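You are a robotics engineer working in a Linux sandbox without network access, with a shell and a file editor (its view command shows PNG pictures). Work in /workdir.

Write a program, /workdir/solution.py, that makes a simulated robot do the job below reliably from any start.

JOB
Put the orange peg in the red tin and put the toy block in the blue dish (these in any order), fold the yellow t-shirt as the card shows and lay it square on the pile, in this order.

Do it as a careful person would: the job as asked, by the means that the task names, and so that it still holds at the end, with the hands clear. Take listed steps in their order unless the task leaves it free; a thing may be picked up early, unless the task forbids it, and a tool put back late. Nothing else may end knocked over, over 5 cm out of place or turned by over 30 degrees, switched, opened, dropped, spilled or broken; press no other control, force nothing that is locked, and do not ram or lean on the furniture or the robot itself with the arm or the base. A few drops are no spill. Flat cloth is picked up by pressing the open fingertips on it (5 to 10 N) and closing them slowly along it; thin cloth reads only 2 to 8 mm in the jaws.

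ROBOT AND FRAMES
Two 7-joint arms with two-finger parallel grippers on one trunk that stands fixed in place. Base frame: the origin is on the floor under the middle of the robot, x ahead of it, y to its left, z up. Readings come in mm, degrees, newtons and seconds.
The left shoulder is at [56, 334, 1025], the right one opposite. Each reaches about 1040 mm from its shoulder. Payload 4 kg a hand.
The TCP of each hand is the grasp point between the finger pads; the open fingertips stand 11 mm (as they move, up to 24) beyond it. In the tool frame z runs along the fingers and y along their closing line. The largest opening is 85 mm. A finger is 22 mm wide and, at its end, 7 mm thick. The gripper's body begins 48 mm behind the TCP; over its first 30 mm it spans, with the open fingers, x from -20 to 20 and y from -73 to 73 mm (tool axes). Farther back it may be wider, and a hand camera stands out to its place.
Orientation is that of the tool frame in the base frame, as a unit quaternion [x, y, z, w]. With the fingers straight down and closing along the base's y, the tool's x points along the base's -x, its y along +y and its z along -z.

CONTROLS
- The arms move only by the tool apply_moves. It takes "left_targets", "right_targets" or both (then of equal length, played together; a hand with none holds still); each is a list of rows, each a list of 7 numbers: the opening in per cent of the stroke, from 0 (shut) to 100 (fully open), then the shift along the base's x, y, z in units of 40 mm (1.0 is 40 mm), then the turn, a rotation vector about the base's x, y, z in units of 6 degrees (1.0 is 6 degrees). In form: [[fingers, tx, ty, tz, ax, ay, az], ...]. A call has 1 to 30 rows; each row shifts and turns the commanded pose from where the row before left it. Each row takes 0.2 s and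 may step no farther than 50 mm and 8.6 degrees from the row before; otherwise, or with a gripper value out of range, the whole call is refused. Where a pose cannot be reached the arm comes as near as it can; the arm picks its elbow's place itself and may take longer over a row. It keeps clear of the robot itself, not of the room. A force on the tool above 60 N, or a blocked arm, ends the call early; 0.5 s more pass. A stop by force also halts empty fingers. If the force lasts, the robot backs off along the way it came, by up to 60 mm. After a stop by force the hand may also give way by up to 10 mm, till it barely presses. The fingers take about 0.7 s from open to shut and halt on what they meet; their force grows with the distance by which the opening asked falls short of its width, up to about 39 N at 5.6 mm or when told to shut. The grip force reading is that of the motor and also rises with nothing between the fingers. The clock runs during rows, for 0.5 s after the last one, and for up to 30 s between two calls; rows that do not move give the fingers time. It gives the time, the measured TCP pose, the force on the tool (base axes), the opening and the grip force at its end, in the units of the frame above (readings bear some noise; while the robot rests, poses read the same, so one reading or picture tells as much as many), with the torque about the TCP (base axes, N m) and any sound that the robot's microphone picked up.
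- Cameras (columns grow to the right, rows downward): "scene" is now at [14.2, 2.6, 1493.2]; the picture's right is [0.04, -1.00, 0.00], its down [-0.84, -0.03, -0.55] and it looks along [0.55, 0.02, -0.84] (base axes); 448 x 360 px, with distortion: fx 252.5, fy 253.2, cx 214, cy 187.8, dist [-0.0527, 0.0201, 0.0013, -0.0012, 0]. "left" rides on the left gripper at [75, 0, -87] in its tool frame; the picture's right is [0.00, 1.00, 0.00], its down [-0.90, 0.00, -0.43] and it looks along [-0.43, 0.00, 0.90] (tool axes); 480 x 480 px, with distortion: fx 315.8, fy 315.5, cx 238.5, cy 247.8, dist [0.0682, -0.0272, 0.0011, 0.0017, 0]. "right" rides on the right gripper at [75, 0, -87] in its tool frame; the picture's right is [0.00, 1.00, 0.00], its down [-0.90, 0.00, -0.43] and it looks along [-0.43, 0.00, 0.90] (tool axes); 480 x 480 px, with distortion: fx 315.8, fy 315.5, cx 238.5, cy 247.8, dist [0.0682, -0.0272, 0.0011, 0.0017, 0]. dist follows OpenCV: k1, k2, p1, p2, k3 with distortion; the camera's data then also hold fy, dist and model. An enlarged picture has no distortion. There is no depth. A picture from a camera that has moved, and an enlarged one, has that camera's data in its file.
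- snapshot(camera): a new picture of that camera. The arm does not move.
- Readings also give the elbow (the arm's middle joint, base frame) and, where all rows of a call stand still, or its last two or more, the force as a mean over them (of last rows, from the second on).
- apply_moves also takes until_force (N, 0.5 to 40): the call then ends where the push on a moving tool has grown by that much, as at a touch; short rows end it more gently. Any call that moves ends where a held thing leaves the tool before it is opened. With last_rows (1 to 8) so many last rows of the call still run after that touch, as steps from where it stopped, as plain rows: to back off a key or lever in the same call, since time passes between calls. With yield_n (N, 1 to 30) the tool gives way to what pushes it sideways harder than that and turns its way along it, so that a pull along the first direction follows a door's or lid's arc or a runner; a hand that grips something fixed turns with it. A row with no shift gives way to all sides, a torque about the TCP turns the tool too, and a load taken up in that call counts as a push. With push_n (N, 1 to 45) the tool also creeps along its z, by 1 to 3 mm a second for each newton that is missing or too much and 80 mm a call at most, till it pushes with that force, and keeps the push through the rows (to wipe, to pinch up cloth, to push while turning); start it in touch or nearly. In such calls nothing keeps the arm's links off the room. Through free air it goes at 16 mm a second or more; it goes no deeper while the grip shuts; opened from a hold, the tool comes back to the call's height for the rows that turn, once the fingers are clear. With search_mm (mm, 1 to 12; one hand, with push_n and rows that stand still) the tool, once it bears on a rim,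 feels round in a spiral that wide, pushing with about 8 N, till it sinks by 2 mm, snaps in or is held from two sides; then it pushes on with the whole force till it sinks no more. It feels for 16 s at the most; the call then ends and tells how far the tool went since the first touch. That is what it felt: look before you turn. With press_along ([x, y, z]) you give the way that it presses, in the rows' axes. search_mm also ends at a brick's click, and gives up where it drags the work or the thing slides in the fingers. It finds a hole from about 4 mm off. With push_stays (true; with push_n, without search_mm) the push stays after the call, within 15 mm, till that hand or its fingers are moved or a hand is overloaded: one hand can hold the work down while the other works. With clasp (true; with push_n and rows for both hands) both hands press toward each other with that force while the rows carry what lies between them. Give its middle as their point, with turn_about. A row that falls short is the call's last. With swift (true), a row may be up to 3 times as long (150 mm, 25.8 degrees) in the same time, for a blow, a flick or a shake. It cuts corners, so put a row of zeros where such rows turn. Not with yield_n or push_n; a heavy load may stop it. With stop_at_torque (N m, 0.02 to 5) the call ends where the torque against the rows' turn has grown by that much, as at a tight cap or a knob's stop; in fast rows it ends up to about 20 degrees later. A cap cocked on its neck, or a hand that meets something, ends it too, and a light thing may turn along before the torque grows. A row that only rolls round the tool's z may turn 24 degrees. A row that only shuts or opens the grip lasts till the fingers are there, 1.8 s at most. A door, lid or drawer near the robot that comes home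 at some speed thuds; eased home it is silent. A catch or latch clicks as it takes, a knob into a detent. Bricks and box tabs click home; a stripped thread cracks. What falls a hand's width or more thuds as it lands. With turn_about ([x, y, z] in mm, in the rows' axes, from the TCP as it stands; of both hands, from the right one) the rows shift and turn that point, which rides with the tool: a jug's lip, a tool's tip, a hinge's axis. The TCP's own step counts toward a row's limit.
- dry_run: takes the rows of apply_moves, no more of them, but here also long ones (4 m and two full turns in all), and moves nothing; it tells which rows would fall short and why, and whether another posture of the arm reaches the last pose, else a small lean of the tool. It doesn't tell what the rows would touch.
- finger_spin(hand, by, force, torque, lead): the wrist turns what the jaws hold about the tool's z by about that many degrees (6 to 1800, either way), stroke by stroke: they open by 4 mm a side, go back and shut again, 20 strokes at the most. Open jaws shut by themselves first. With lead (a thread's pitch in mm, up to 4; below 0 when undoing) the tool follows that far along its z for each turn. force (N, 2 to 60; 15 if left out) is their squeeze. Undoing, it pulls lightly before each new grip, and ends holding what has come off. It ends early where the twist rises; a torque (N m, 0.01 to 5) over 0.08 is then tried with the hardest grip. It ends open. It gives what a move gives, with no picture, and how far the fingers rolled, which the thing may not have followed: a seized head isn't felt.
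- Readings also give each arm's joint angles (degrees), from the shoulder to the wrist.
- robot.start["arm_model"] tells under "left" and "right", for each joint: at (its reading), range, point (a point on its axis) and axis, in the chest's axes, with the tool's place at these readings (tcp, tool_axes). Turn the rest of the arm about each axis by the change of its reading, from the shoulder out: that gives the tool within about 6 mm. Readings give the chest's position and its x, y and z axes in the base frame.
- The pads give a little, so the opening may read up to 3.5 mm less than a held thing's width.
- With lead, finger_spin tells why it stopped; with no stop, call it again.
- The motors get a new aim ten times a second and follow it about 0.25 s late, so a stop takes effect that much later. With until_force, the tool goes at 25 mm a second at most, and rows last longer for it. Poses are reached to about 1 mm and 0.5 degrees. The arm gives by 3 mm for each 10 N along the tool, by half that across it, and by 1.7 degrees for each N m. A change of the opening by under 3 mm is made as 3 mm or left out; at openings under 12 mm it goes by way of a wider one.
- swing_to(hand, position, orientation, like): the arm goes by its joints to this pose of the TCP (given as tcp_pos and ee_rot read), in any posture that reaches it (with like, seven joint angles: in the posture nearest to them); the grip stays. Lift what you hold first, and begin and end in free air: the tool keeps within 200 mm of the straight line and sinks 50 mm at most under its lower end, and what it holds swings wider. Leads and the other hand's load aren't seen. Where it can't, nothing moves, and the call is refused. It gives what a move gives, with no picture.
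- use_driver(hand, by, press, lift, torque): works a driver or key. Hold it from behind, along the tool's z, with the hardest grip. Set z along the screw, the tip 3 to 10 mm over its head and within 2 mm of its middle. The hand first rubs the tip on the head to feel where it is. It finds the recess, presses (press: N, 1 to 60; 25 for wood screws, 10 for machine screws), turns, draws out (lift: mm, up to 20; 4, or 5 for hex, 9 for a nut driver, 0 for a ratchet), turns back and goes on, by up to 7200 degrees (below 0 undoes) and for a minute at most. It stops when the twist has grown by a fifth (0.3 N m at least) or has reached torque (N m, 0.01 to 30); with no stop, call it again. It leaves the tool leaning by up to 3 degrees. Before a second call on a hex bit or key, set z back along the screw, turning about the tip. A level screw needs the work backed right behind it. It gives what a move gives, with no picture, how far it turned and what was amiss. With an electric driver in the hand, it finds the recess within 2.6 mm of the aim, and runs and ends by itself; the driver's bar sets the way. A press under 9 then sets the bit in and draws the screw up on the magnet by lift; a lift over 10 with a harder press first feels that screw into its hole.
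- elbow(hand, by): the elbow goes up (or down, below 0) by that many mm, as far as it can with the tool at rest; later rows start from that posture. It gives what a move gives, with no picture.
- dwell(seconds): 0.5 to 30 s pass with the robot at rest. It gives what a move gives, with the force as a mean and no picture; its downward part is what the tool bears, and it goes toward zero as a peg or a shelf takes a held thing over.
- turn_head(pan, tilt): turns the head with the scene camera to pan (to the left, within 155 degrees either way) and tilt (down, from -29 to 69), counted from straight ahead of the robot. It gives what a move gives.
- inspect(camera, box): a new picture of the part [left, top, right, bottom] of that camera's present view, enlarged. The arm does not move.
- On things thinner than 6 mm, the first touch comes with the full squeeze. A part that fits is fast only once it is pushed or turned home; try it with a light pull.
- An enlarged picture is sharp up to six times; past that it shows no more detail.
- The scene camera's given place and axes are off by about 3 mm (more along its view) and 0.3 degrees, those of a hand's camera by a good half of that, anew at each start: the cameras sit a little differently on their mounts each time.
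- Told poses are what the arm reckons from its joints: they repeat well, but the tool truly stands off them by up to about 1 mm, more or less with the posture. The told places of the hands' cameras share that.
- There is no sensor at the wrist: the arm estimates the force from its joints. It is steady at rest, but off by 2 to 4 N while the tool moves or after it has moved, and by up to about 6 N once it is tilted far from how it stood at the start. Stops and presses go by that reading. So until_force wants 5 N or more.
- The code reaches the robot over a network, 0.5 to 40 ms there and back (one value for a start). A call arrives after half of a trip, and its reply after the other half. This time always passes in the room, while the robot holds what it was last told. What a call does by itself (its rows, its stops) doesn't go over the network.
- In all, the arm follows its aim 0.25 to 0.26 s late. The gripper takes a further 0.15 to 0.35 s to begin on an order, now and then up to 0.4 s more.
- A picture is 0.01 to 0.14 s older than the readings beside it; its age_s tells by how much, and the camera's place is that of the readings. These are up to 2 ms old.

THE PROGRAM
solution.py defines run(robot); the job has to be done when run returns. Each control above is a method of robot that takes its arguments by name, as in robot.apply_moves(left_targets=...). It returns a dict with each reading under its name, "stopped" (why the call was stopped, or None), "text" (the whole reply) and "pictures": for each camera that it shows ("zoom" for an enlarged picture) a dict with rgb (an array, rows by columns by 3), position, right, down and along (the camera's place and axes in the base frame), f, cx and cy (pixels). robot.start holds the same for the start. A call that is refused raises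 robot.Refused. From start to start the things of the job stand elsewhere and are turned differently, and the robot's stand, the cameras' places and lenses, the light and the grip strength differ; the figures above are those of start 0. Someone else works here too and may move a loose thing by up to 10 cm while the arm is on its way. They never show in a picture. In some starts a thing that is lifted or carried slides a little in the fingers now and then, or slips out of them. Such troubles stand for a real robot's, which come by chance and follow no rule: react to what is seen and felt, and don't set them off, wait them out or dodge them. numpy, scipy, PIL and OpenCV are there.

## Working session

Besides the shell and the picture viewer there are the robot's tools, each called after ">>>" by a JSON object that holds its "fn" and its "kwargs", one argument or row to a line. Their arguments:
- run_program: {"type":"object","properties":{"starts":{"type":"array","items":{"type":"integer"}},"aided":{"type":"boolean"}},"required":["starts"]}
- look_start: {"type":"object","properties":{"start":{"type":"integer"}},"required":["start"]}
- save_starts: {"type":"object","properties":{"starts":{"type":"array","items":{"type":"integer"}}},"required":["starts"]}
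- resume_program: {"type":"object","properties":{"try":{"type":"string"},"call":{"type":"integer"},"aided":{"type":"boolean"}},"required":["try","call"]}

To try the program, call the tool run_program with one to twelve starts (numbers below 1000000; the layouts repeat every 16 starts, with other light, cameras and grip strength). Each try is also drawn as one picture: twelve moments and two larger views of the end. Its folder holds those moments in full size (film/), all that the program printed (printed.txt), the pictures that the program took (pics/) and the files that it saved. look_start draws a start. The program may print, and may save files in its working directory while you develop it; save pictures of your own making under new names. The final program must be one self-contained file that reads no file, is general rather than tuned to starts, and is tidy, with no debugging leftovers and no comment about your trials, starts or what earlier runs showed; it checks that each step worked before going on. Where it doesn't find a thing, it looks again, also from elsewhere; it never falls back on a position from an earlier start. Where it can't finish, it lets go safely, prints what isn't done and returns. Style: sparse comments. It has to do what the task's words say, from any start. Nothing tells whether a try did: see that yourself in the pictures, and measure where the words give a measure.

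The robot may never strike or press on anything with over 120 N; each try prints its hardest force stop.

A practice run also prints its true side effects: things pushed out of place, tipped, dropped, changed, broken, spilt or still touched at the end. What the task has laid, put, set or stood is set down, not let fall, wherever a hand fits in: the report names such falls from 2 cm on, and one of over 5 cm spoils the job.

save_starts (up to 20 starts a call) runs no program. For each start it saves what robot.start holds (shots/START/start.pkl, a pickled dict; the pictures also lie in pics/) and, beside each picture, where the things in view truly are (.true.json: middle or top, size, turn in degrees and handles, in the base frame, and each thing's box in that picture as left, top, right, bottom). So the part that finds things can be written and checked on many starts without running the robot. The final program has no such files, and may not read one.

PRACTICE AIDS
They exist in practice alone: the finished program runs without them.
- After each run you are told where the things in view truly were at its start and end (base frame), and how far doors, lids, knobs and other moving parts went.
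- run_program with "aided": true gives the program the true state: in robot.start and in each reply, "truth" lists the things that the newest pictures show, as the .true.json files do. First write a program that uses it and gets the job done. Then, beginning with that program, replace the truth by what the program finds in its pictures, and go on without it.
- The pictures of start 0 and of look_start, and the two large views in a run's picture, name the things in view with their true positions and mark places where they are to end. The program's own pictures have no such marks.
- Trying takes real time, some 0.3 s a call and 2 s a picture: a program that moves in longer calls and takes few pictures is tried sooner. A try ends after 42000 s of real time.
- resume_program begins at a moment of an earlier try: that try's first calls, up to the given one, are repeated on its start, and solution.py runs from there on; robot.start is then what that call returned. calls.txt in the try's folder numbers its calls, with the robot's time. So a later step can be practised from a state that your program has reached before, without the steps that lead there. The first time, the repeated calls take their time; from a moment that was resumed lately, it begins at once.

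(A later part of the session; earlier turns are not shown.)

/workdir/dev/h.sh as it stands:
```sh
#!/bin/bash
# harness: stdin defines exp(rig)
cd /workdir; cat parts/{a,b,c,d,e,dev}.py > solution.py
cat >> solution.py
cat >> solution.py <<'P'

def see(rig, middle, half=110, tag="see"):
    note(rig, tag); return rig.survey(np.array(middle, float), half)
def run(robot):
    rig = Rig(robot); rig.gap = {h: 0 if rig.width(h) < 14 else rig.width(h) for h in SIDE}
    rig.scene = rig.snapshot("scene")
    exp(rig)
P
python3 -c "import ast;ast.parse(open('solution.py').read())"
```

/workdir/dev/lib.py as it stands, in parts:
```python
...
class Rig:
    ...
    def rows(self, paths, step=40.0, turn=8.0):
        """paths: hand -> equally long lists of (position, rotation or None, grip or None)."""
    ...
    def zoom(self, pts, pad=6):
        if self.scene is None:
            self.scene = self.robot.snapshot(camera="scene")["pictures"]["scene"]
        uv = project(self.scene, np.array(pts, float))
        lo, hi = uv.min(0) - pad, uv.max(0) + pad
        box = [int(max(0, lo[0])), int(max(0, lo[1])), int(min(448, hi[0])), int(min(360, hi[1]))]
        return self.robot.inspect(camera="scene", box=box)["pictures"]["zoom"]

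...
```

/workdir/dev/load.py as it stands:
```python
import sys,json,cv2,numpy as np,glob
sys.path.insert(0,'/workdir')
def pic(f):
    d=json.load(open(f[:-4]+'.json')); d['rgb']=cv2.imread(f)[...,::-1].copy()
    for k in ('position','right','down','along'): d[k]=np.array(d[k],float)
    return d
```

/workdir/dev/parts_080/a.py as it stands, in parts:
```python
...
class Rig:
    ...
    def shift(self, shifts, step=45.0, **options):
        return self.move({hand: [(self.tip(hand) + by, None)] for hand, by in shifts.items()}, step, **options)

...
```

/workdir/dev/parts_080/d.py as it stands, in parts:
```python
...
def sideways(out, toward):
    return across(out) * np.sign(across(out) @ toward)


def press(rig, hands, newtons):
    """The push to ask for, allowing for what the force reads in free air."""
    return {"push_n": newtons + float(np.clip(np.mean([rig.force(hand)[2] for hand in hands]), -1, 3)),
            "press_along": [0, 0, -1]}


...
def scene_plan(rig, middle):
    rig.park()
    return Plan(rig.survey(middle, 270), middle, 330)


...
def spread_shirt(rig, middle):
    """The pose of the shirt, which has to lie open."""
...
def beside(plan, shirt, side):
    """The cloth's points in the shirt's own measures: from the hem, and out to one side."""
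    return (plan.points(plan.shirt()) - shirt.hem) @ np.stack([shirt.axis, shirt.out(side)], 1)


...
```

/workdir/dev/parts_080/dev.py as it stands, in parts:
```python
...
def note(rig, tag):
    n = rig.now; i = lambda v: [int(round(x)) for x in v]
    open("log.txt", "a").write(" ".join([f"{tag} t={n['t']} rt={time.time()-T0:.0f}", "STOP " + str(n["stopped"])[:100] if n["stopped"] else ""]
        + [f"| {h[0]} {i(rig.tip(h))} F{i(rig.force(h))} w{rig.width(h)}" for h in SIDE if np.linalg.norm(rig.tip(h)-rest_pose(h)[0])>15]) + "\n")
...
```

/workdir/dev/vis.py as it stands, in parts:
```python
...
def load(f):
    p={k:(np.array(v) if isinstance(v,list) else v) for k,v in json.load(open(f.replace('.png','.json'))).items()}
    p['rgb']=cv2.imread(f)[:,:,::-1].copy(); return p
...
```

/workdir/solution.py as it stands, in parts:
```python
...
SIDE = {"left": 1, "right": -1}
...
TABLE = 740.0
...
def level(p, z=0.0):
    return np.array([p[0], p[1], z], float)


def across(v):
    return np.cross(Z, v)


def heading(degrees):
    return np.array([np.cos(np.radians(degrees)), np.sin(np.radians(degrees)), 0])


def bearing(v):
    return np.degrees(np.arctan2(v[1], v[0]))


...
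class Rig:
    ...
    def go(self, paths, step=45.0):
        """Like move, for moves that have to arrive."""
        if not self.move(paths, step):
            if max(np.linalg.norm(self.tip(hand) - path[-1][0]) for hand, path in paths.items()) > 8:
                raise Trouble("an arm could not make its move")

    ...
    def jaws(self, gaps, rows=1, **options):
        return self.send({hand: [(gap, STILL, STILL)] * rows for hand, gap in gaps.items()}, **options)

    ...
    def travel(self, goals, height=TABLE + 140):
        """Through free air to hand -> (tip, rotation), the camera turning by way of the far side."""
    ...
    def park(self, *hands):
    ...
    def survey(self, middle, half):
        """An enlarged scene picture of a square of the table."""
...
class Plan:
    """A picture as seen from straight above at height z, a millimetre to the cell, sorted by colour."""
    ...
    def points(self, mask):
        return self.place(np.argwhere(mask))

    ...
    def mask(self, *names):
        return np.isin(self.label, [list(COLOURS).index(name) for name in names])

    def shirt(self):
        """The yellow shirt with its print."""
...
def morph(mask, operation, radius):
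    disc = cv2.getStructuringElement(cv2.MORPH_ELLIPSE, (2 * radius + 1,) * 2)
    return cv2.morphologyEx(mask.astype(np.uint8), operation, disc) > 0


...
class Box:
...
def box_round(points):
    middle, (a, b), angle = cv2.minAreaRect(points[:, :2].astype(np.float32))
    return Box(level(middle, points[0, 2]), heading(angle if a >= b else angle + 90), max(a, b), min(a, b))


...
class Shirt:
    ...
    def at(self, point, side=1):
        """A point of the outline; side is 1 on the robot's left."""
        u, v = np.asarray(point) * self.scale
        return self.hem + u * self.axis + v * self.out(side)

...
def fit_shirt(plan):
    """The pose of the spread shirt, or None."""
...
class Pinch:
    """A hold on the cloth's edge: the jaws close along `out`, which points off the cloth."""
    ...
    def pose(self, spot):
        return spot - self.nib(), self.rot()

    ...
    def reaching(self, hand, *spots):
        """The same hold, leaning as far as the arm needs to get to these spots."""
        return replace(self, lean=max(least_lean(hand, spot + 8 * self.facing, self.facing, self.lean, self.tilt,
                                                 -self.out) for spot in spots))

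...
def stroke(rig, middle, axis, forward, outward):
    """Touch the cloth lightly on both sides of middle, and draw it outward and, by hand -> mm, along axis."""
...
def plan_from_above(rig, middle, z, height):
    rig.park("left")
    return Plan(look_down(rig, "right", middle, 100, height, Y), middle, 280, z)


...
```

View /tmp/a.png

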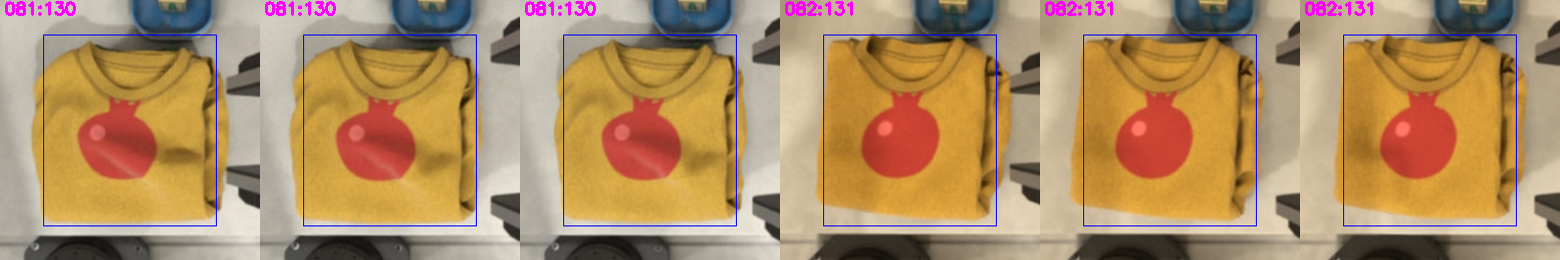

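```bash
cd /workdir && cat > dev/offs.py <<'E'
import sys,re; sys.path[:0]=['/workdir/dev','/workdir']
from load import *
from solution import *
R=[]
for r in [r for k in sys.argv[1].split(',') for r in sorted(glob.glob(f'/workdir/runs/{k}*'),key=lambda r:int(r.split('start')[-1]))]:
    n=int(r.split('start')[-1])
    T={t['name']:t for t in json.load(open(f'/workdir/shots/{n%16}/pics/000_scene.true.json'))['things'] if 'centre' in t}['folded green t-shirt']
    pile=Box(level(T['centre'],801),heading(T['yaw']+90),199,180); fs=sorted(glob.glob(r+'/pics/*right.png')); p=pic(fs[-1])
    plan=Plan(p,pile.middle,135,812); c=plan.points(plan.shirt())-pile.middle
    hi=Plan(p,pile.middle,135,828); red=hi.points(hi.mask('red'))-pile.middle
    if len(c)<1000 or len(red)<500: continue
    m=red.mean(0); mid=lambda x:(lambda y:(y.min()+y.max())/2)(c[np.abs(c[:,0]-x)<6,1])
    pk=None
    for f in fs:
        if int(f[-13:-10])<180: continue
        q=pic(f)
        if q['position'][2]<1020: continue
        pl=Plan(q,np.array([560,20,0.]),230,TABLE+8); d=pl.points(pl.shirt())
        if 25000<len(d)<45000:
            b=box_round(d).along(X)
            if b.length<260:
                o=(d-b.middle)@np.stack([b.axis,across(b.axis)],1); x0=o[:,0].min()
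                mm=lambda a,e:(lambda y:(y.min()+y.max())/2)(o[(o[:,0]>x0+a)&(o[:,0]<x0+e),1])
                pk=(mm(8,14)-mm(50,80),bearing(b.axis))
    if pk: R.append([n,m[1],m[1]-mid(-70),m[1]-mid(0),m[1]-mid(55),*pk,*(p['position']-pile.middle)[:2]])
R=np.array(R); np.set_printoptions(precision=1,suppress=True,linewidth=150)
print('start, print-pile, print-outline near/mid/far, collar-hem in packet, packet turn, camera xy'); print(R.mean(0),R.std(0),np.median(R,0),sep='\n'); print(np.corrcoef(R[:,1:7].T)); print(R[-24:,:7].round().astype(int))
E
python3 dev/offs.py 073,074,077,080
cat > /tmp/pat.py <<'E'

def pat(rig, pile, own):
    """Press the layers that hang over the pile's sides in, from both sides at once."""
    paths = {}
    for hand, side in SIDE.items():
        out, beyond = side * across(pile.axis), side * own[:, 1] - pile.width / 2
        along = np.clip(np.median(own[beyond > beyond.max() - 4, 0]), -30, 30)
        place = pile.middle + along * pile.axis + pile.width / 2 * out
        p = Pinch(place, pile.axis, heading(bearing(pile.axis) - side * 87), 20, 0)
        clear = max(beyond.max(), 0) + 36
        spots = [place + aside * out + height * Z
                 for aside, height in ((clear, 40), (clear, -20), (24, -16), (8, -9), (26, -7), (34, 50))]
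        paths[hand] = [p.reaching(hand, *spots).pose(spot) for spot in spots]
    rig.jaws({hand: 55 for hand in SIDE})
    rig.travel({hand: path[0] for hand, path in paths.items()})
    rig.go({hand: path[:4] for hand, path in paths.items()}, 10); note(rig,'in'); rig.survey(pile.middle,150)
    rig.go({hand: path[4:] for hand, path in paths.items()}, 10)

def exp(rig):
    pile = PILE
    for _ in range(3):
        rig.park()
        plan = plan_from_above(rig, pile.middle, pile.middle[2] + 10, 380)
        if _ == 2: break
        own = (plan.points(plan.shirt()) - pile.middle) @ np.stack([pile.axis, across(pile.axis)], 1)
        if _ == 0: pat(rig, pile, own)
        else: stroke(rig, pile.middle + 15 * pile.axis + 19 * Z, pile.axis, {'left':10,'right':10}, 12)
E
(cat /tmp/pat.py; echo "PILE=Box(np.array([530.5,-330,801.]),X,199,180)") | dev/h.sh
```

```text
start, print-pile, print-outline near/mid/far, collar-hem in packet, packet turn, camera xy
[112.7   0.1   0.7   2.2   2.3  -1.4   0.5  -1.4 -71.3]
[15.7  9.   5.7  7.   9.6  5.7  2.1  1.5  1.3]
[114.    2.6  -0.1   1.8   2.5  -1.5   0.   -1.7 -71.4]
[[ 1.   0.7  0.9  0.9  0.6  0.1]
 [ 0.7  1.   0.7  0.6  0.4 -0.2]
 [ 0.9  0.7  1.   1.   0.6  0. ]
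 [ 0.9  0.6  1.   1.   0.7  0.1]
 [ 0.6  0.4  0.6  0.7  1.   0.4]
 [ 0.1 -0.2  0.   0.1  0.4  1. ]]
[[114  -1  -4   1   2  -7   1]
 [115 -10   0  -9 -14  -2  -1]
 [116   3  -2   4   5   0   1]
 [117   0  -4   0  -3  -6   0]
 [118 -18   2  -9 -18 -15  -4]
 [119  14   8  14  13   4   2]
 [120   4   2   1   2  -1   1]
 [121  -6  -2   1   2  -7  -1]
 [122   4   4   6   9   2   2]
 [123   8   7  10  12   2   0]
 [124  -5   1  -5 -12 -15  -1]
 [125   6  -7   2   4   4   5]
 [126  10   5   4   1  -3  -5]
 [127   6   6   7   4   6   2]
 [128   5   3   2   3   6   3]
 [130   8  10   9   7  -5  -2]
 [131   5   0  11  14   9   0]
 [132  10   3   7   9   2   0]
 [133   1  -1   3   8  -3   2]
 [134 -14  -6  -7  -9  -4  -2]
 [135  16  10  17  22   7  -1]
 [136   7   0   2   5  -7   2]
 [137 -10  -3  -4  -4  -6   1]
 [138  18  10  17  23   5   1]]
```

>>> {"fn": "resume_program", "kwargs": {
  "try": "080_start130",
  "call": 235
}}

```text
start 130: the program ran to its end; ended at 415 s after 20 calls; force stops 0; side effects: none; picture: runs/083_start130/film.png
truly, at the start (base frame, mm): orange peg middle [471.0, 388.0, 748.0], turned 29.0 degrees; red tin top [655.0, 385.0, 744.0], turned -90.0 degrees; toy block middle [770.0, -219.0, 756.0], turned -109.0 degrees; blue dish top [695.0, -370.0, 744.0], turned -90.0 degrees; yellow t-shirt middle [641.0, 57.0, 742.0], its own corners (two of the hem, then the upper outer ends) [[442.0, 215.0, 742.0], [430.0, -85.0, 742.0], [732.0, -177.0, 743.0], [751.0, 283.0, 743.0]], the middle of its top edge [821.0, 49.0, 742.0], 100% lying open; red tin middle [655.0, 385.0, 760.0], turned -90.0 degrees; folded green t-shirt middle [530.0, -330.0, 791.0], turned -90.0 degrees; folded cream t-shirt middle [532.0, -325.0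, 770.0], turned -89.0 degrees; folded blue t-shirt middle [527.0, -331.0, 750.0], turned -91.0 degrees
truly, at the end (base frame, mm): orange peg middle [656.0, 383.0, 752.0], turned 9.0 degrees; red tin top [655.0, 385.0, 744.0], turned -90.0 degrees; toy block middle [695.0, -371.0, 760.0], turned -93.0 degrees; blue dish top [695.0, -370.0, 744.0], turned -90.0 degrees; yellow t-shirt middle [520.0, -325.0, 814.0], its own corners (two of the hem, then the upper outer ends) [[598.0, -309.0, 809.0], [582.0, -392.0, 814.0], [526.0, -285.0, 810.0], [556.0, -341.0, 810.0]], the middle of its top edge [613.0, -329.0, 809.0], 28% lying open; folded green t-shirt middle [531.0, -326.0, 791.0], turned -90.0 degrees; folded cream t-shirt middle [532.0, -325.0, 770.0], turned -89.0 degrees; folded blue t-shirt middle [527.0, -332.0, 750.0], turned -91.0 degrees; blue dish middle [695.0, -370.0, 750.0], turned -90.0 degrees; red tin middle [655.0, 385.0, 760.0], turned -90.0 degrees
```

```bash
cd /workdir && (cat /tmp/pat.py; echo "PILE=Box(np.array([580.5,-330,801.]),X,199,180)") | dev/h.sh
```

```text
(no output)
```

>>> {"fn": "resume_program", "kwargs": {
  "try": "080_start131",
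  "call": 228
}}

```text
start 131: the program ran to its end; ended at 429 s after 20 calls; force stops 0; side effects: none; picture: runs/084_start131/film.png
truly, at the start (base frame, mm): orange peg middle [500.0, 358.0, 748.0], turned 108.0 degrees; red tin top [705.0, 385.0, 744.0], turned -90.0 degrees; toy block middle [663.0, -162.0, 756.0], turned 6.0 degrees; blue dish top [745.0, -370.0, 744.0], turned -90.0 degrees; yellow t-shirt middle [688.0, 54.0, 742.0], its own corners (two of the hem, then the upper outer ends) [[482.0, 203.0, 742.0], [484.0, -98.0, 743.0], [790.0, -176.0, 743.0], [787.0, 285.0, 743.0]], the middle of its top edge [868.0, 55.0, 742.0], 100% lying open; folded green t-shirt middle [580.0, -330.0, 791.0], turned -90.0 degrees; folded cream t-shirt middle [582.0, -325.0, 770.0], turned -89.0 degrees; folded blue t-shirt middle [577.0, -331.0, 750.0], turned -91.0 degrees; red tin middle [705.0, 385.0, 760.0], turned -90.0 degrees; blue dish middle [745.0, -370.0, 750.0], turned -90.0 degrees
truly, at the end (base frame, mm): orange peg middle [708.0, 384.0, 752.0], turned -176.0 degrees; red tin top [705.0, 385.0, 744.0], turned -90.0 degrees; toy block middle [742.0, -370.0, 760.0], turned 87.0 degrees; blue dish top [745.0, -370.0, 744.0], turned -90.0 degrees; yellow t-shirt middle [579.0, -334.0, 813.0], its own corners (two of the hem, then the upper outer ends) [[665.0, -304.0, 810.0], [641.0, -415.0, 817.0], [588.0, -279.0, 811.0], [588.0, -369.0, 816.0]], the middle of its top edge [675.0, -334.0, 808.0], 28% lying open; folded green t-shirt middle [582.0, -331.0, 791.0], turned -89.0 degrees; folded cream t-shirt middle [582.0, -325.0, 770.0], turned -89.0 degrees; folded blue t-shirt middle [577.0, -331.0, 750.0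], turned -91.0 degrees; blue dish middle [745.0, -370.0, 750.0], turned -90.0 degrees; red tin middle [705.0, 385.0, 760.0], turned -90.0 degrees
```

```bash
cd /workdir && cp dev/final_080.py solution.py; cat runs/08[34]*/log.txt; python3 dev/ba.py 3 083:130 084:131; python3 - <<'E'
import cv2,glob,numpy as np
a=cv2.imread('/tmp/a.png'); z=[cv2.imread(sorted(glob.glob(f'/workdir/runs/{r}*/pics/*zoom.png'))[-1]) for r in ('083','084')]
z=np.hstack([cv2.resize(i,(int(i.shape[1]*330/i.shape[0]),330)) for i in z]); b=np.zeros((330,a.shape[1],3),np.uint8); b[:,:z.shape[1]]=z
cv2.imwrite('/tmp/a.png',np.vstack([a,b]))
E
```

```text
in t=384.8 rt=23  | l [527, -242, 796] F[0, 0, 1] w55.1 | r [529, -418, 796] F[0, -2, 1] w55.6
stroke t=405.0 rt=80  | l [546, -286, 819] F[1, 0, 3] w30.5 | r [546, -373, 823] F[0, -1, 1] w30.5
in t=397.1 rt=26  | l [551, -239, 791] F[0, 3, 0] w54.8 | r [603, -420, 797] F[-2, -6, 1] w55.6
stroke t=418.2 rt=82  | l [597, -287, 823] F[-1, 0, 1] w29.6 | r [596, -373, 817] F[-3, -1, 0] w30.4
083:130 279 near/far/right/left [-4 -8 13 11] 187 x 204 turn 0 fill 0.90
083:130 288 near/far/right/left [-2 -8  6 14] 188 x 199 turn -2 fill 0.90
083:130 298 near/far/right/left [-2 -6  6 15] 190 x 201 turn -1 fill 0.90
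084:131 271 near/far/right/left [-6  0 16  7] 190 x 197 turn -6 fill 0.90
084:131 280 near/far/right/left [-8  0 14  3] 193 x 191 turn -5 fill 0.90
084:131 290 near/far/right/left [-12   4  19   1] 190 x 194 turn -3 fill 0.91
```

View /tmp/a.png

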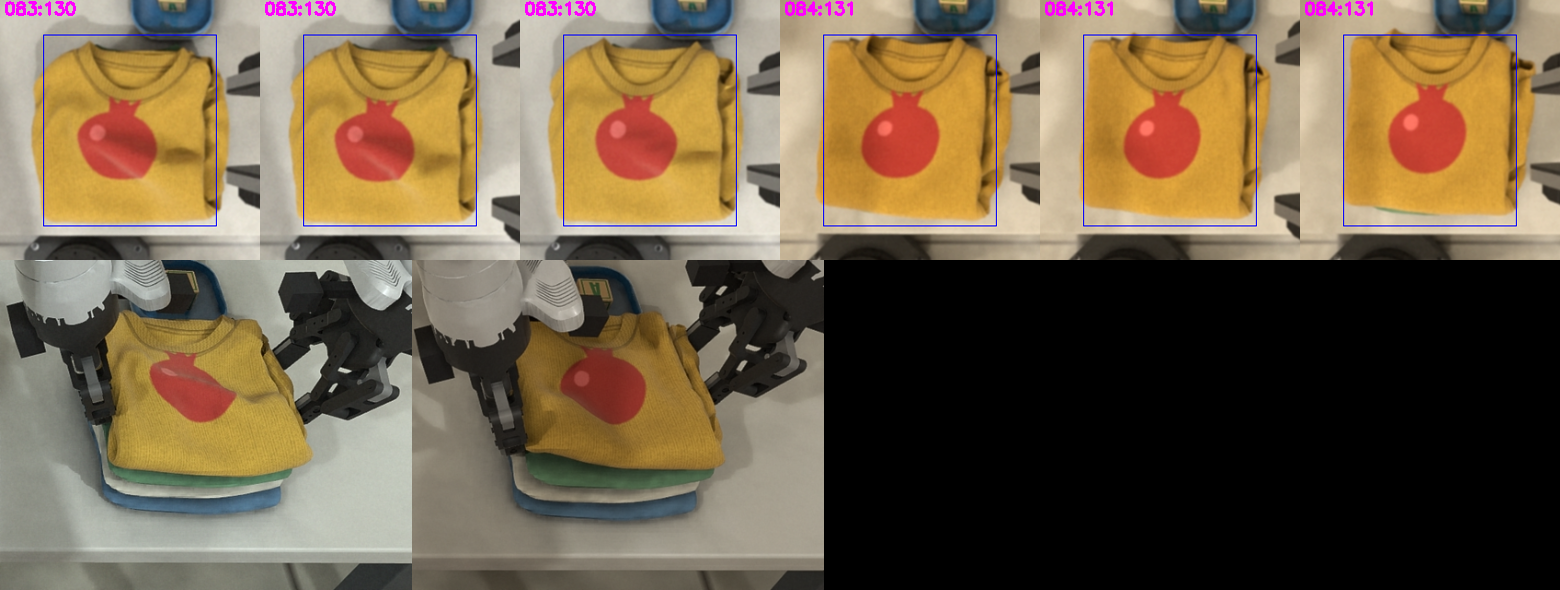

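```bash
cd /workdir && sed -n 256,330p solution.py; cat > dev/offs2.py <<'E'
import sys,re,pickle; sys.path[:0]=['/workdir/dev','/workdir']
from load import *
from solution import *
D=[]
for r in [r for k in sys.argv[1].split(',') for r in sorted(glob.glob(f'/workdir/runs/{k}*'),key=lambda r:int(r.split('start')[-1]))]:
    n=int(r.split('start')[-1])
    T={t['name']:t for t in json.load(open(f'/workdir/shots/{n%16}/pics/000_scene.true.json'))['things'] if 'centre' in t}['folded green t-shirt']
    pile=Box(level(T['centre'],801),heading(T['yaw']+90),199,180); fs=sorted(glob.glob(r+'/pics/*right.png')); p=pic(fs[-1])
    plan=Plan(p,pile.middle,135,812); c=plan.points(plan.shirt())-pile.middle
    hi=Plan(p,pile.middle,135,828); red=hi.points(hi.mask('red'))-pile.middle
    if len(c)<1000 or len(red)<500: continue
    m=red.mean(0); mid=lambda x:(lambda y:(y.min()+y.max())/2)(c[np.abs(c[:,0]-x)<6,1])
    e=dict(r=r,n=n,final=m[1]-mid(55),fw=box_round(c).along(X).width,ffile=fs[-1],pile=pile)
    for f in fs:
        if int(f[-13:-10])<170: continue
        q=pic(f)
        if q['position'][2]<1020:
            if 'strip' in e and 'packet' not in e: e['hands']=(f[:-13]+'%03d_left.png'%(int(f[-13:-10])-1),f)
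            continue
        pl=Plan(q,np.array([580,20,0.]),290,TABLE+7); d=pl.points(pl.shirt())
        if len(d)>25000 and 'packet' not in e:
            b=box_round(d).along(X); e['packet' if b.length<260 else 'strip']=(b,d,f)
    if 'packet' in e and 'hands' in e: D.append(e)
pickle.dump(D,open('/tmp/D.pkl','wb')); print(len(D))
E
python3 dev/offs2.py 073,074,077,080; cat > /tmp/v.py <<'E'
import sys,re,pickle; sys.path[:0]=['/workdir/dev','/workdir']
from load import *
from solution import *
D=pickle.load(open('/tmp/D.pkl','rb')); rows=[]
def show(plan,size=None):
    im=np.ascontiguousarray(plan.rgb[::-1,::-1,::-1]); im=cv2.convertScaleAbs(im,alpha=min(2,225/max(1,np.percentile(im[...,2],97)))); return cv2.resize(im,(260,260),interpolation=cv2.INTER_AREA)
for e in D:
    if e['n'] not in (118,124,131,135,138): continue
    b,d,f=e['packet']; s,_,g=e['strip']; c=b.middle-b.axis*70
    row=[show(Plan(pic(g),s.middle,210,TABLE+7))]+[show(Plan(pic(h),c,130,TABLE+7)) for h in (*e['hands'],f)]+[show(Plan(pic(e['ffile']),e['pile'].middle,130,812))]
    for im in row: cv2.line(im,(130,0),(130,260),(255,0,0),1)
    cv2.putText(row[0],str(e['n']),(4,14),0,0.55,(255,0,255),2); rows.append(np.hstack(row))
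cv2.imwrite('/tmp/a.png',np.vstack(rows))
E
python3 /tmp/v.py
```

```text
class Plan:
    """A picture as seen from straight above at height z, a millimetre to the cell, sorted by colour."""

    def __init__(self, picture, middle, half, z=CLOTH):
        self.corner, self.z = np.round(middle[:2]) - half, z
        cells = np.moveaxis(np.indices((2 * half + 1,) * 2), 0, -1)
        pixels = project(picture, self.place(cells)).astype(np.float32)
        self.seen = ((pixels >= 1) & (pixels <= np.array(picture["rgb"].shape[1::-1]) - 2)).all(-1)
        self.rgb = cv2.remap(cv2.GaussianBlur(picture["rgb"], (0, 0), 0.8), pixels, None, cv2.INTER_LINEAR)
        self.tint = chroma(self.rgb) - white_of(picture)
        far = [np.min([np.linalg.norm(self.tint - c, axis=-1) for c in shades], 0) for shades in COLOURS.values()]
        self.dark = self.rgb.max(-1) < 45
        self.label = np.where(self.seen & ~self.dark, np.argmin(far, 0), -1)

    def place(self, cells):
        return np.concatenate([cells + self.corner, np.full(cells.shape[:-1] + (1,), self.z)], -1)

    def points(self, mask):
        return self.place(np.argwhere(mask))

    def sample(self, grid, points):
        return ndimage.map_coordinates(grid.astype(np.float32), np.moveaxis(points[..., :2] - self.corner, -1, 0),
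                                       order=1)

    def mask(self, *names):
        return np.isin(self.label, [list(COLOURS).index(name) for name in names])

    def shirt(self):
        """The yellow shirt with its print."""
        found = blobs(self.mask("shirt"), 2)
        if not found:
            return np.zeros_like(self.seen)
        rim = morph(found[0], cv2.MORPH_DILATE, 4) & (self.tint[..., 1] > 0.33) & (self.label >= 0)
        return ndimage.binary_fill_holes(morph(found[0] | rim, cv2.MORPH_CLOSE, 4))


def morph(mask, operation, radius):
    disc = cv2.getStructuringElement(cv2.MORPH_ELLIPSE, (2 * radius + 1,) * 2)
    return cv2.morphologyEx(mask.astype(np.uint8), operation, disc) > 0


def blobs(mask, radius):
    """The parts of a mask that are thicker than a disc, the largest first."""
    labels, count = ndimage.label(morph(mask, cv2.MORPH_OPEN, radius))
    areas = np.bincount(labels.ravel(), minlength=count + 1)[1:]
    return [labels == i + 1 for i in np.argsort(-areas)[:12] if areas[i] > 150]


@dataclass
class Box:
    middle: np.ndarray
    axis: np.ndarray
    length: float
    width: float

    def corners(self):
        return np.array([self.middle + i * self.length / 2 * self.axis + j * self.width / 2 * across(self.axis)
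                         for i, j in ((1, 1), (1, -1), (-1, -1), (-1, 1))])

    def distance(self, points):
        d = np.abs((points - self.middle) @ np.stack([self.axis, across(self.axis)], 1))
        return np.linalg.norm(np.maximum(d - (self.length / 2, self.width / 2), 0), axis=-1)

    def along(self, direction):
        """The same box, with the side nearest to a direction as its axis."""
        quarters = int(round((bearing(direction) - bearing(self.axis)) / 90))
        sizes = (self.width, self.length) if quarters % 2 else (self.length, self.width)
        return Box(self.middle, heading(bearing(self.axis) + 90 * quarters), *sizes)


def box_round(points):
    middle, (a, b), angle = cv2.minAreaRect(points[:, :2].astype(np.float32))
    return Box(level(middle, points[0, 2]), heading(angle if a >= b else angle + 90), max(a, b), min(a, b))


47
```

View /tmp/a.png

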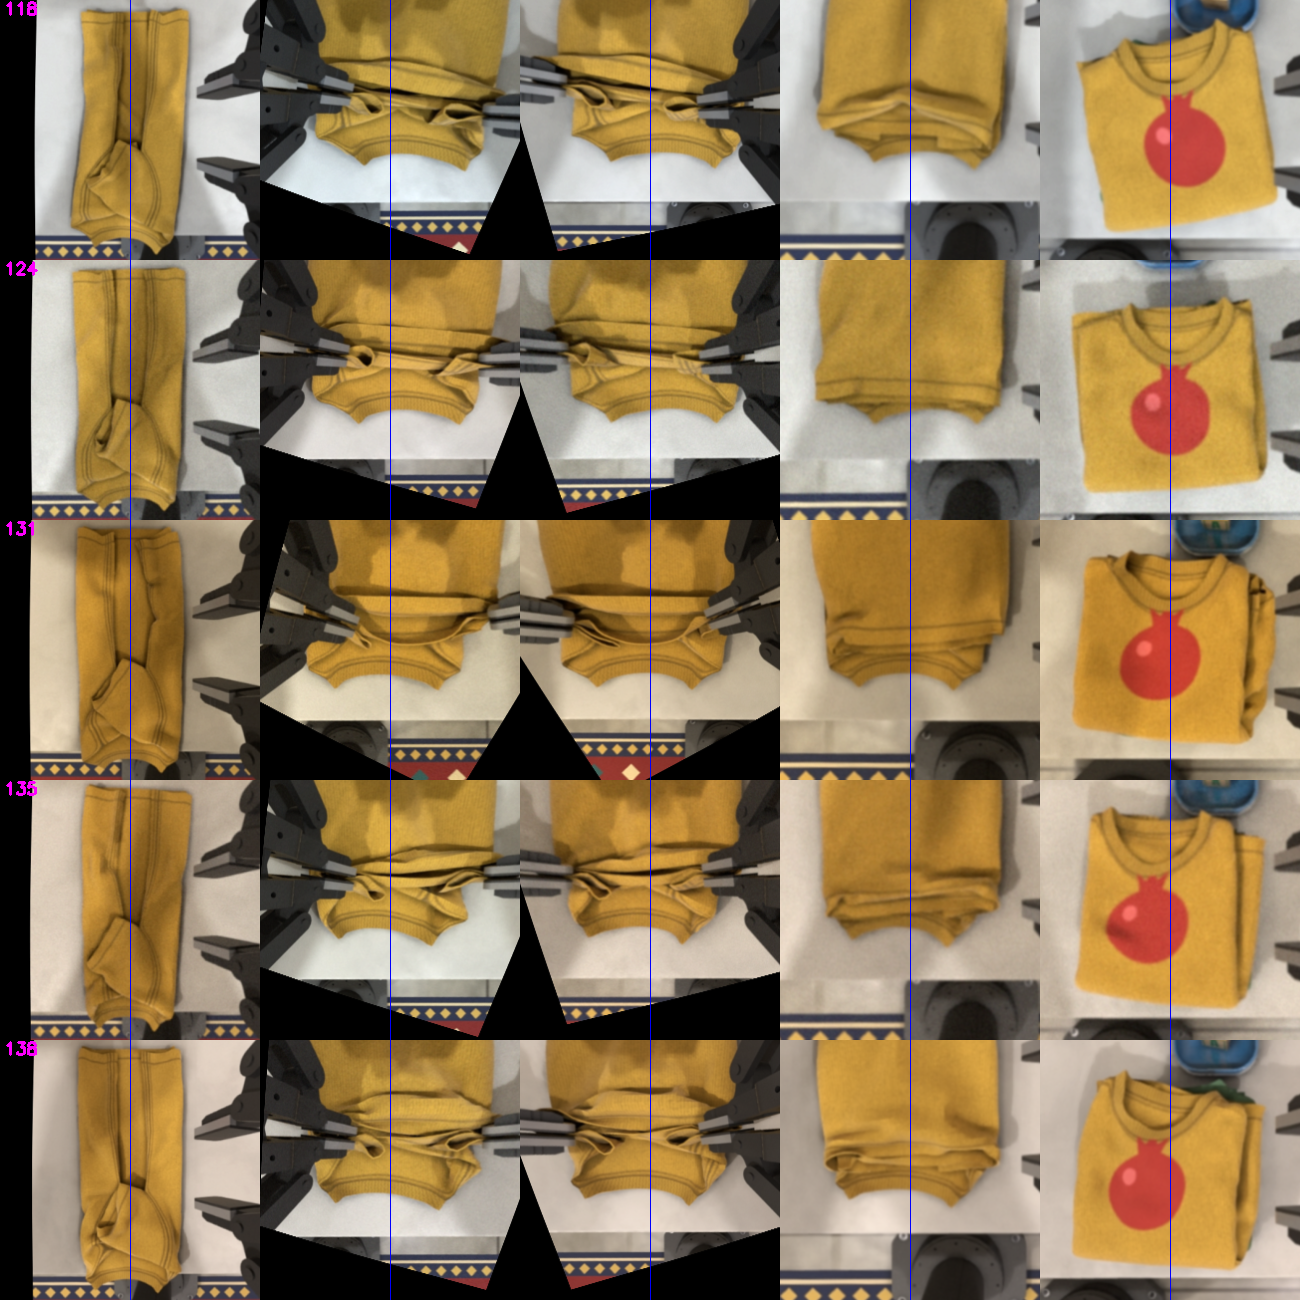

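```bash
cd /workdir && cat > /tmp/v2.py <<'E'
import sys,re,pickle; sys.path[:0]=['/workdir/dev','/workdir']
from load import *
from solution import *
D=pickle.load(open('/tmp/D.pkl','rb')); R=[]
for e in D:
    b,d,f=e['packet']; s,cloth,g=e['strip']
    spine=level(np.linalg.eigh(np.cov(cloth[:,:2].T))[1][:,1]); ax=spine*np.sign(spine[0]); A=np.stack([ax,across(ax)],1)
    P=[pic(h) for h in e['hands']]; tips=[]
    for p in P:
        al,dn=np.array(p['along']),np.array(p['down']); x=-.43*al-.9*dn; z=.9*al-.43*dn; tips.append(p['position']-75*x+111*z)
    mid=np.mean(tips,0); near=b.middle-b.axis*b.length/2; v=[]
    for p in P:
        plan=Plan(p,near,130); o=(plan.points(morph(plan.mask('shirt'),cv2.MORPH_OPEN,2))-mid)@A
        x0=np.sort(o[:,0])[15]; v.append([(lambda y:(y.min()+y.max())/2)(o[o[:,0]<x0+k,1]) for k in (20,30,40)]+[o[o[:,0]<x0+35,1].mean()])
    v=np.array(v)
    o=(d-b.middle)@A; x0=o[:,0].min(); mm=lambda a,e:(lambda y:(y.min()+y.max())/2)(o[(o[:,0]>x0+a)&(o[:,0]<x0+e),1])
    pl=Plan(pic(e['ffile']),e['pile'].middle,135,812); c=pl.points(pl.shirt()); fb=box_round(c).along(X)
    R.append([e['n'],*v.mean(0),mm(0,20)-mm(50,80),mm(50,80)+(b.middle-mid)@A[:,1],e['final'],bearing(fb.axis),fb.width,v[0,1]-v[1,1]])
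R=np.array(R); np.set_printoptions(precision=2,suppress=True,linewidth=150)
print('n | collar20 collar30 collar40 mean35 | packet offs, hem-hands | final offs, turn, width | disagreement')
print(R.mean(0),R.std(0),sep='\n'); print(np.corrcoef(R[:,1:9].T)); print(R[-24:].round().astype(int))
E
python3 /tmp/v2.py
```

```text
n | collar20 collar30 collar40 mean35 | packet offs, hem-hands | final offs, turn, width | disagreement
[112.68   2.29   2.18   2.87   1.81  -0.4    4.42   2.33  -0.7  181.47  -8.41]
[15.68  7.92  7.33  7.21  7.02  5.84  3.37  9.59  3.58  9.89  4.86]
[[ 1.    0.94  0.87  0.97  0.79  0.43  0.54 -0.3 ]
 [ 0.94  1.    0.97  0.95  0.67  0.5   0.49 -0.24]
 [ 0.87  0.97  1.    0.89  0.57  0.55  0.48 -0.27]
 [ 0.97  0.95  0.89  1.    0.73  0.47  0.45 -0.24]
 [ 0.79  0.67  0.57  0.73  1.    0.03  0.45 -0.29]
 [ 0.43  0.5   0.55  0.47  0.03  1.    0.22 -0.08]
 [ 0.54  0.49  0.48  0.45  0.45  0.22  1.   -0.73]
 [-0.3  -0.24 -0.27 -0.24 -0.29 -0.08 -0.73  1.  ]]
[[114  -8  -6  -5  -6  -8   6   2  -3 167  -7]
 [115   4   3   4   5   2   2 -14   6 177  -8]
 [116   8  10  13   9  -3  10   5  -5 186  -3]
 [117   5   8  11   6  -4   9  -3   0 194  -2]
 [118 -11  -7  -7 -10 -13   1 -18  10 180  -6]
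 [119   7   6   8   4   1   5  13  -4 185  -3]
 [120  -3  -1  -2  -2   1  -1   2   0 180  -5]
 [121   0   2   4  -1   0   7   2  -2 169 -11]
 [122  14  14  14  12   7   6   9  -1 171  -4]
 [123   4   3   3   3   1   4  12  -5 182  -5]
 [124  -2   0   0  -3  -3   4 -12   5 186  -4]
 [125   3   3   5   3   5  -1   4  -7 185 -11]
 [126  -2  -1   1  -3  -4   0   1   1 176  -4]
 [127  12  12  12  12   8   4   4   2 182  -8]
 [128   8   1   0   5   8   0   3   0 175  -7]
 [130  -3   0   3  -2  -7   6   7  -1 205  -7]
 [131  18  19  19  16   8   5  14  -6 197  -6]
 [132  12  13  13  11   2   8   9  -4 177  -3]
 [133  -2   1   3  -1  -3   6   8  -1 182  -8]
 [134 -14 -14 -14 -14  -1   7  -9   3 190 -29]
 [135  12   9  10  11   7   6  22  -5 176 -14]
 [136  -5  -6  -6  -5   3  -2   5  -3 171  -5]
 [137   0   3   5   0  -9   9  -4   1 187 -15]
 [138  11   6   3   5   5   5  23  -5 184 -10]]
```

```bash
cd /workdir && cat > /tmp/v3.py <<'E'
import sys,re; sys.path[:0]=['/workdir/dev','/workdir']
from load import *
from solution import *
cols=[]
for r in ['080_start130','080_start131','073_start84','074_start110','077_start117','080_start132']:
    fs=sorted(glob.glob(f'/workdir/runs/{r}/pics/*zoom.png')); last=None; L=[]
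    for f in fs:
        i=int(f.split('/')[-1][:3])
        if i<90: continue
        p=pic(f); plan=Plan(p,np.array([600,20,0.]),330); a=plan.shirt().sum()
        if a>105000:
            s=fit_shirt(plan)
            if s and not s.face_up and s.match>0.9 and (last is None or s.match>last.match-0.004): last=s; L=[]
        if last and a>50000: L.append((a,p))
    c=last.at((80,100),-1); col=[]
    k=next(i for i,(a,p) in enumerate(L) if a<75000)
    for a,p in (L[0],L[k-1],L[k]):
        im=np.ascontiguousarray(Plan(p,c,100).rgb[::-1,::-1,::-1]); im=cv2.convertScaleAbs(im,alpha=min(2,235/max(1,np.percentile(im[...,2],97)))); im=cv2.resize(im,(260,260),interpolation=cv2.INTER_CUBIC)
        cv2.putText(im,r[9:],(4,14),0,0.55,(255,0,255),2); col.append(im)
    cols.append(np.vstack(col))
cv2.imwrite('/tmp/a.png',np.hstack(cols))
E
python3 /tmp/v3.py
```

```text
(no output)
```

View /tmp/a.png

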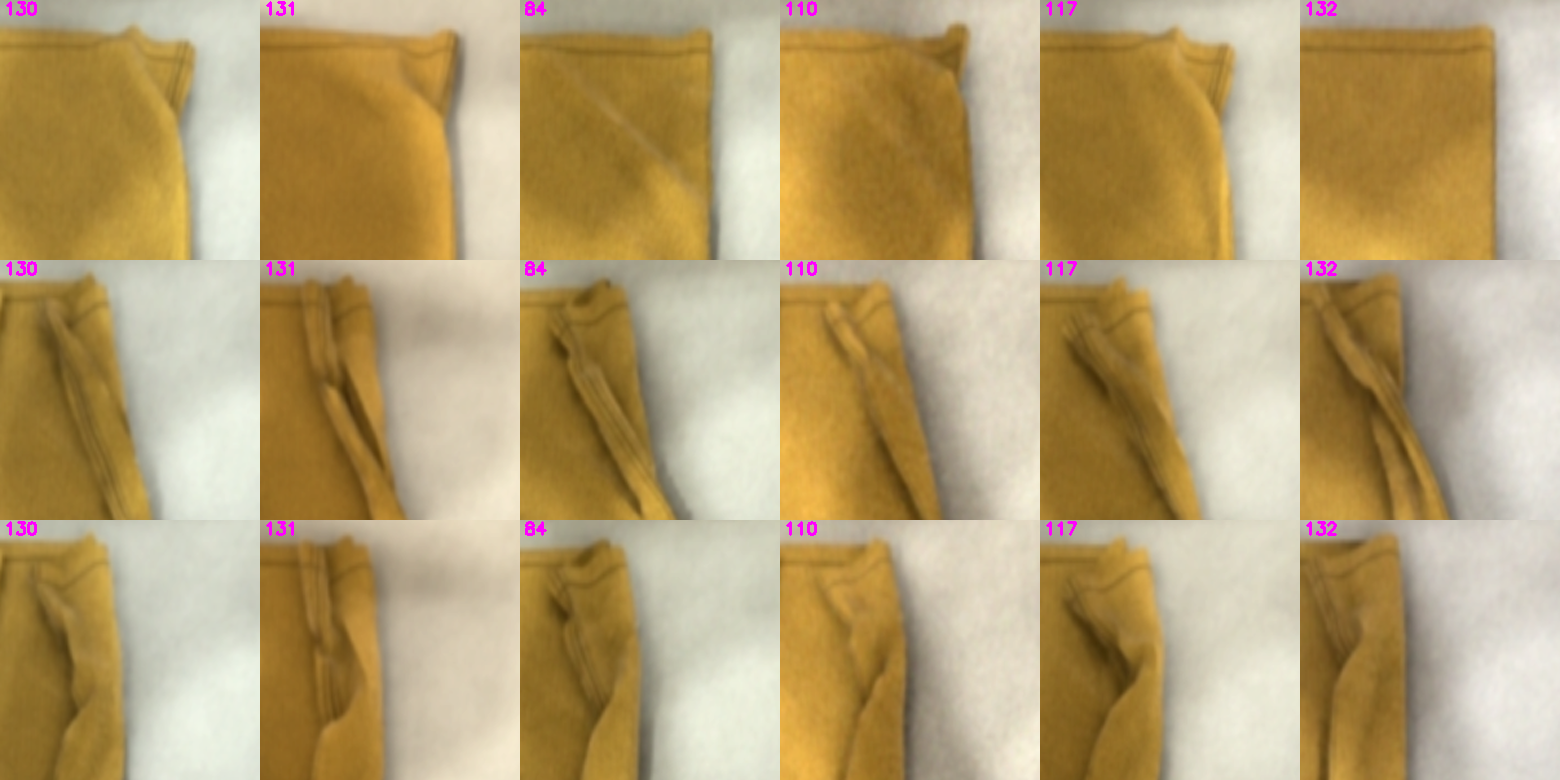

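```bash
cd /workdir && cat > /tmp/ruck.py <<'E'

def notch(plan, shirt, side):
    own = beside(plan, shirt, side)
    seam = np.array([own[np.abs(own[:, 0] - along) < 3, 1].max(initial=0) for along in range(15, 150, 6)])
    return (np.minimum(np.maximum.accumulate(seam), np.maximum.accumulate(seam[::-1])[::-1]) - seam).max()

def draw_corner(rig, shirt, hand, at, way):
    out = shirt.out(SIDE[hand])
    spot, way = level(shirt.at(at, SIDE[hand]), TABLE + 6), way[0] * shirt.axis + way[1] * out
    p = Pinch(spot, out, sideways(out, X), 0, 0).reaching(hand, spot + way + 40 * Z)
    rig.jaws({hand: 3})
    rig.travel({hand: p.pose(spot + 30 * Z)})
    rig.go({hand: [p.pose(spot)]}, 20)
    push = press(rig, [hand], 3)
    rig.jaws({hand: 3}, 6, **push)
    rig.shift({hand: way}, 5, **push); note(rig,'drawn')
    rig.shift({hand: 40 * Z})

def exp(rig):
    shirt = spread_shirt(rig, np.array([620,20,TABLE]))
    for at,way in (((16,132),(-18,12)),((16,132),(-18,12)),(None,None)):
        plan=scene_plan(rig, shirt.at((200,0)))
        note(rig, 'notch %.1f %.1f'%(notch(plan,shirt,1),notch(plan,shirt,-1)))
        if at: draw_corner(rig, shirt, 'right', at, way)
E
dev/h.sh < /tmp/ruck.py
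```

```text
(no output)
```

>>> {"fn": "resume_program", "kwargs": {
  "try": "080_start130",
  "call": 84
}}

```text
start 130: the program ran to its end; ended at 145 s after 19 calls; force stops 0; side effects: none; picture: runs/085_start130/film.png
truly, at the start (base frame, mm): orange peg middle [471.0, 388.0, 748.0], turned 29.0 degrees; red tin top [655.0, 385.0, 744.0], turned -90.0 degrees; toy block middle [770.0, -219.0, 756.0], turned -109.0 degrees; blue dish top [695.0, -370.0, 744.0], turned -90.0 degrees; yellow t-shirt middle [641.0, 57.0, 742.0], its own corners (two of the hem, then the upper outer ends) [[442.0, 215.0, 742.0], [430.0, -85.0, 742.0], [732.0, -177.0, 743.0], [751.0, 283.0, 743.0]], the middle of its top edge [821.0, 49.0, 742.0], 100% lying open; red tin middle [655.0, 385.0, 760.0], turned -90.0 degrees; folded green t-shirt middle [530.0, -330.0, 791.0], turned -90.0 degrees; folded cream t-shirt middle [532.0, -325.0, 770.0], turned -89.0 degrees; folded blue t-shirt middle [527.0, -331.0, 750.0], turned -91.0 degrees
truly, at the end (base frame, mm): orange peg middle [656.0, 383.0, 752.0], turned 9.0 degrees; red tin top [655.0, 385.0, 744.0], turned -90.0 degrees; toy block middle [695.0, -371.0, 760.0], turned -93.0 degrees; blue dish top [695.0, -370.0, 744.0], turned -90.0 degrees; yellow t-shirt middle [583.0, 5.0, 743.0], its own corners (two of the hem, then the upper outer ends) [[786.0, 145.0, 742.0], [777.0, -142.0, 750.0], [491.0, -215.0, 752.0], [488.0, 230.0, 750.0]], the middle of its top edge [408.0, 6.0, 742.0], 99% lying open; folded green t-shirt middle [530.0, -330.0, 791.0], turned -90.0 degrees; folded cream t-shirt middle [532.0, -325.0, 770.0], turned -89.0 degrees; folded blue t-shirt middle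 [527.0, -331.0, 750.0], turned -91.0 degrees; red tin middle [655.0, 385.0, 760.0], turned -90.0 degrees; blue dish middle [695.0, -370.0, 750.0], turned -90.0 degrees
```

>>> {"fn": "resume_program", "kwargs": {
  "try": "080_start131",
  "call": 84
}}

```text
start 131: the program ran to its end; ended at 157 s after 19 calls; force stops 0; side effects: none; picture: runs/086_start131/film.png
truly, at the start (base frame, mm): orange peg middle [500.0, 358.0, 748.0], turned 108.0 degrees; red tin top [705.0, 385.0, 744.0], turned -90.0 degrees; toy block middle [663.0, -162.0, 756.0], turned 6.0 degrees; blue dish top [745.0, -370.0, 744.0], turned -90.0 degrees; yellow t-shirt middle [688.0, 54.0, 742.0], its own corners (two of the hem, then the upper outer ends) [[482.0, 203.0, 742.0], [484.0, -98.0, 743.0], [790.0, -176.0, 743.0], [787.0, 285.0, 743.0]], the middle of its top edge [868.0, 55.0, 742.0], 100% lying open; folded green t-shirt middle [580.0, -330.0, 791.0], turned -90.0 degrees; folded cream t-shirt middle [582.0, -325.0, 770.0], turned -89.0 degrees; folded blue t-shirt middle [577.0, -331.0, 750.0], turned -91.0 degrees; red tin middle [705.0, 385.0, 760.0], turned -90.0 degrees; blue dish middle [745.0, -370.0, 750.0], turned -90.0 degrees
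truly, at the end (base frame, mm): orange peg middle [708.0, 384.0, 752.0], turned -176.0 degrees; red tin top [705.0, 385.0, 744.0], turned -90.0 degrees; toy block middle [742.0, -370.0, 760.0], turned 87.0 degrees; blue dish top [745.0, -370.0, 744.0], turned -90.0 degrees; yellow t-shirt middle [629.0, 10.0, 743.0], its own corners (two of the hem, then the upper outer ends) [[831.0, 155.0, 742.0], [822.0, -135.0, 752.0], [535.0, -212.0, 752.0], [528.0, 235.0, 747.0]], the middle of its top edge [454.0, 9.0, 742.0], 100% lying open; folded green t-shirt middle [580.0, -330.0, 791.0], turned -90.0 degrees; folded cream t-shirt middle [582.0, -325.0, 770.0], turned -89.0 degrees; folded blue t-shirt middle [577.0, -331.0, 750.0], turned -91.0 degrees; red tin middle [705.0, 385.0, 760.0], turned -90.0 degrees; blue dish middle [745.0, -370.0, 750.0], turned -90.0 degrees
```

```bash
cd /workdir && cp dev/final_080.py solution.py; cat runs/08[56]*/log.txt; cat > /tmp/v4.py <<'E'
import sys,re; sys.path[:0]=['/workdir/dev','/workdir']
from load import *
from solution import *
rows=[]
for r in sys.argv[1:]:
    fs=sorted(glob.glob(f'/workdir/runs/{r}*/pics/*zoom.png'))[-3:]; plan=Plan(pic(fs[0]),np.array([600,20,0.]),330); c=plan.points(plan.shirt()).mean(0); row=[]
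    for f in fs:
        im=np.ascontiguousarray(Plan(pic(f),c+40*X,200).rgb[::-1,::-1,::-1][:290]); row.append(cv2.convertScaleAbs(im,alpha=min(2,235/max(1,np.percentile(im[...,2],97)))))
    rows.append(np.hstack(row))
cv2.imwrite('/tmp/a.png',np.vstack(rows))
E
python3 /tmp/v4.py 085 086
```

```text
shirt Shirt(hem=array([767.62,  23.02, 743.  ]), axis=array([-1.  ,  0.01,  0.  ]), scale=array([0.96, 0.98]), match=np.float64(0.950017340404835), face_up=np.False_, flipped_sleeves=()) t=115.0 rt=252 
notch 1.2 9.6 t=115.0 rt=253 
drawn t=125.3 rt=280  | r [774, -119, 744] F[0, 1, 3] w3.5
notch 0.4 5.7 t=130.1 rt=289 
drawn t=139.5 rt=325  | r [775, -118, 743] F[0, 1, 5] w3.5
notch 0.4 6.8 t=144.5 rt=336 
shirt Shirt(hem=array([806.52,  30.53, 743.  ]), axis=array([-1.,  0.,  0.]), scale=array([0.96, 0.97]), match=np.float64(0.9538063439065109), face_up=np.False_, flipped_sleeves=()) t=125.7 rt=288 
notch 0.0 8.0 t=125.7 rt=289 
drawn t=136.5 rt=319  | r [818, -108, 745] F[-3, 1, 3] w3.2
notch 1.0 7.0 t=141.5 rt=328 
drawn t=151.1 rt=356  | r [819, -107, 745] F[-2, 1, 5] w3.2
notch 0.0 4.0 t=156.9 rt=364 
```

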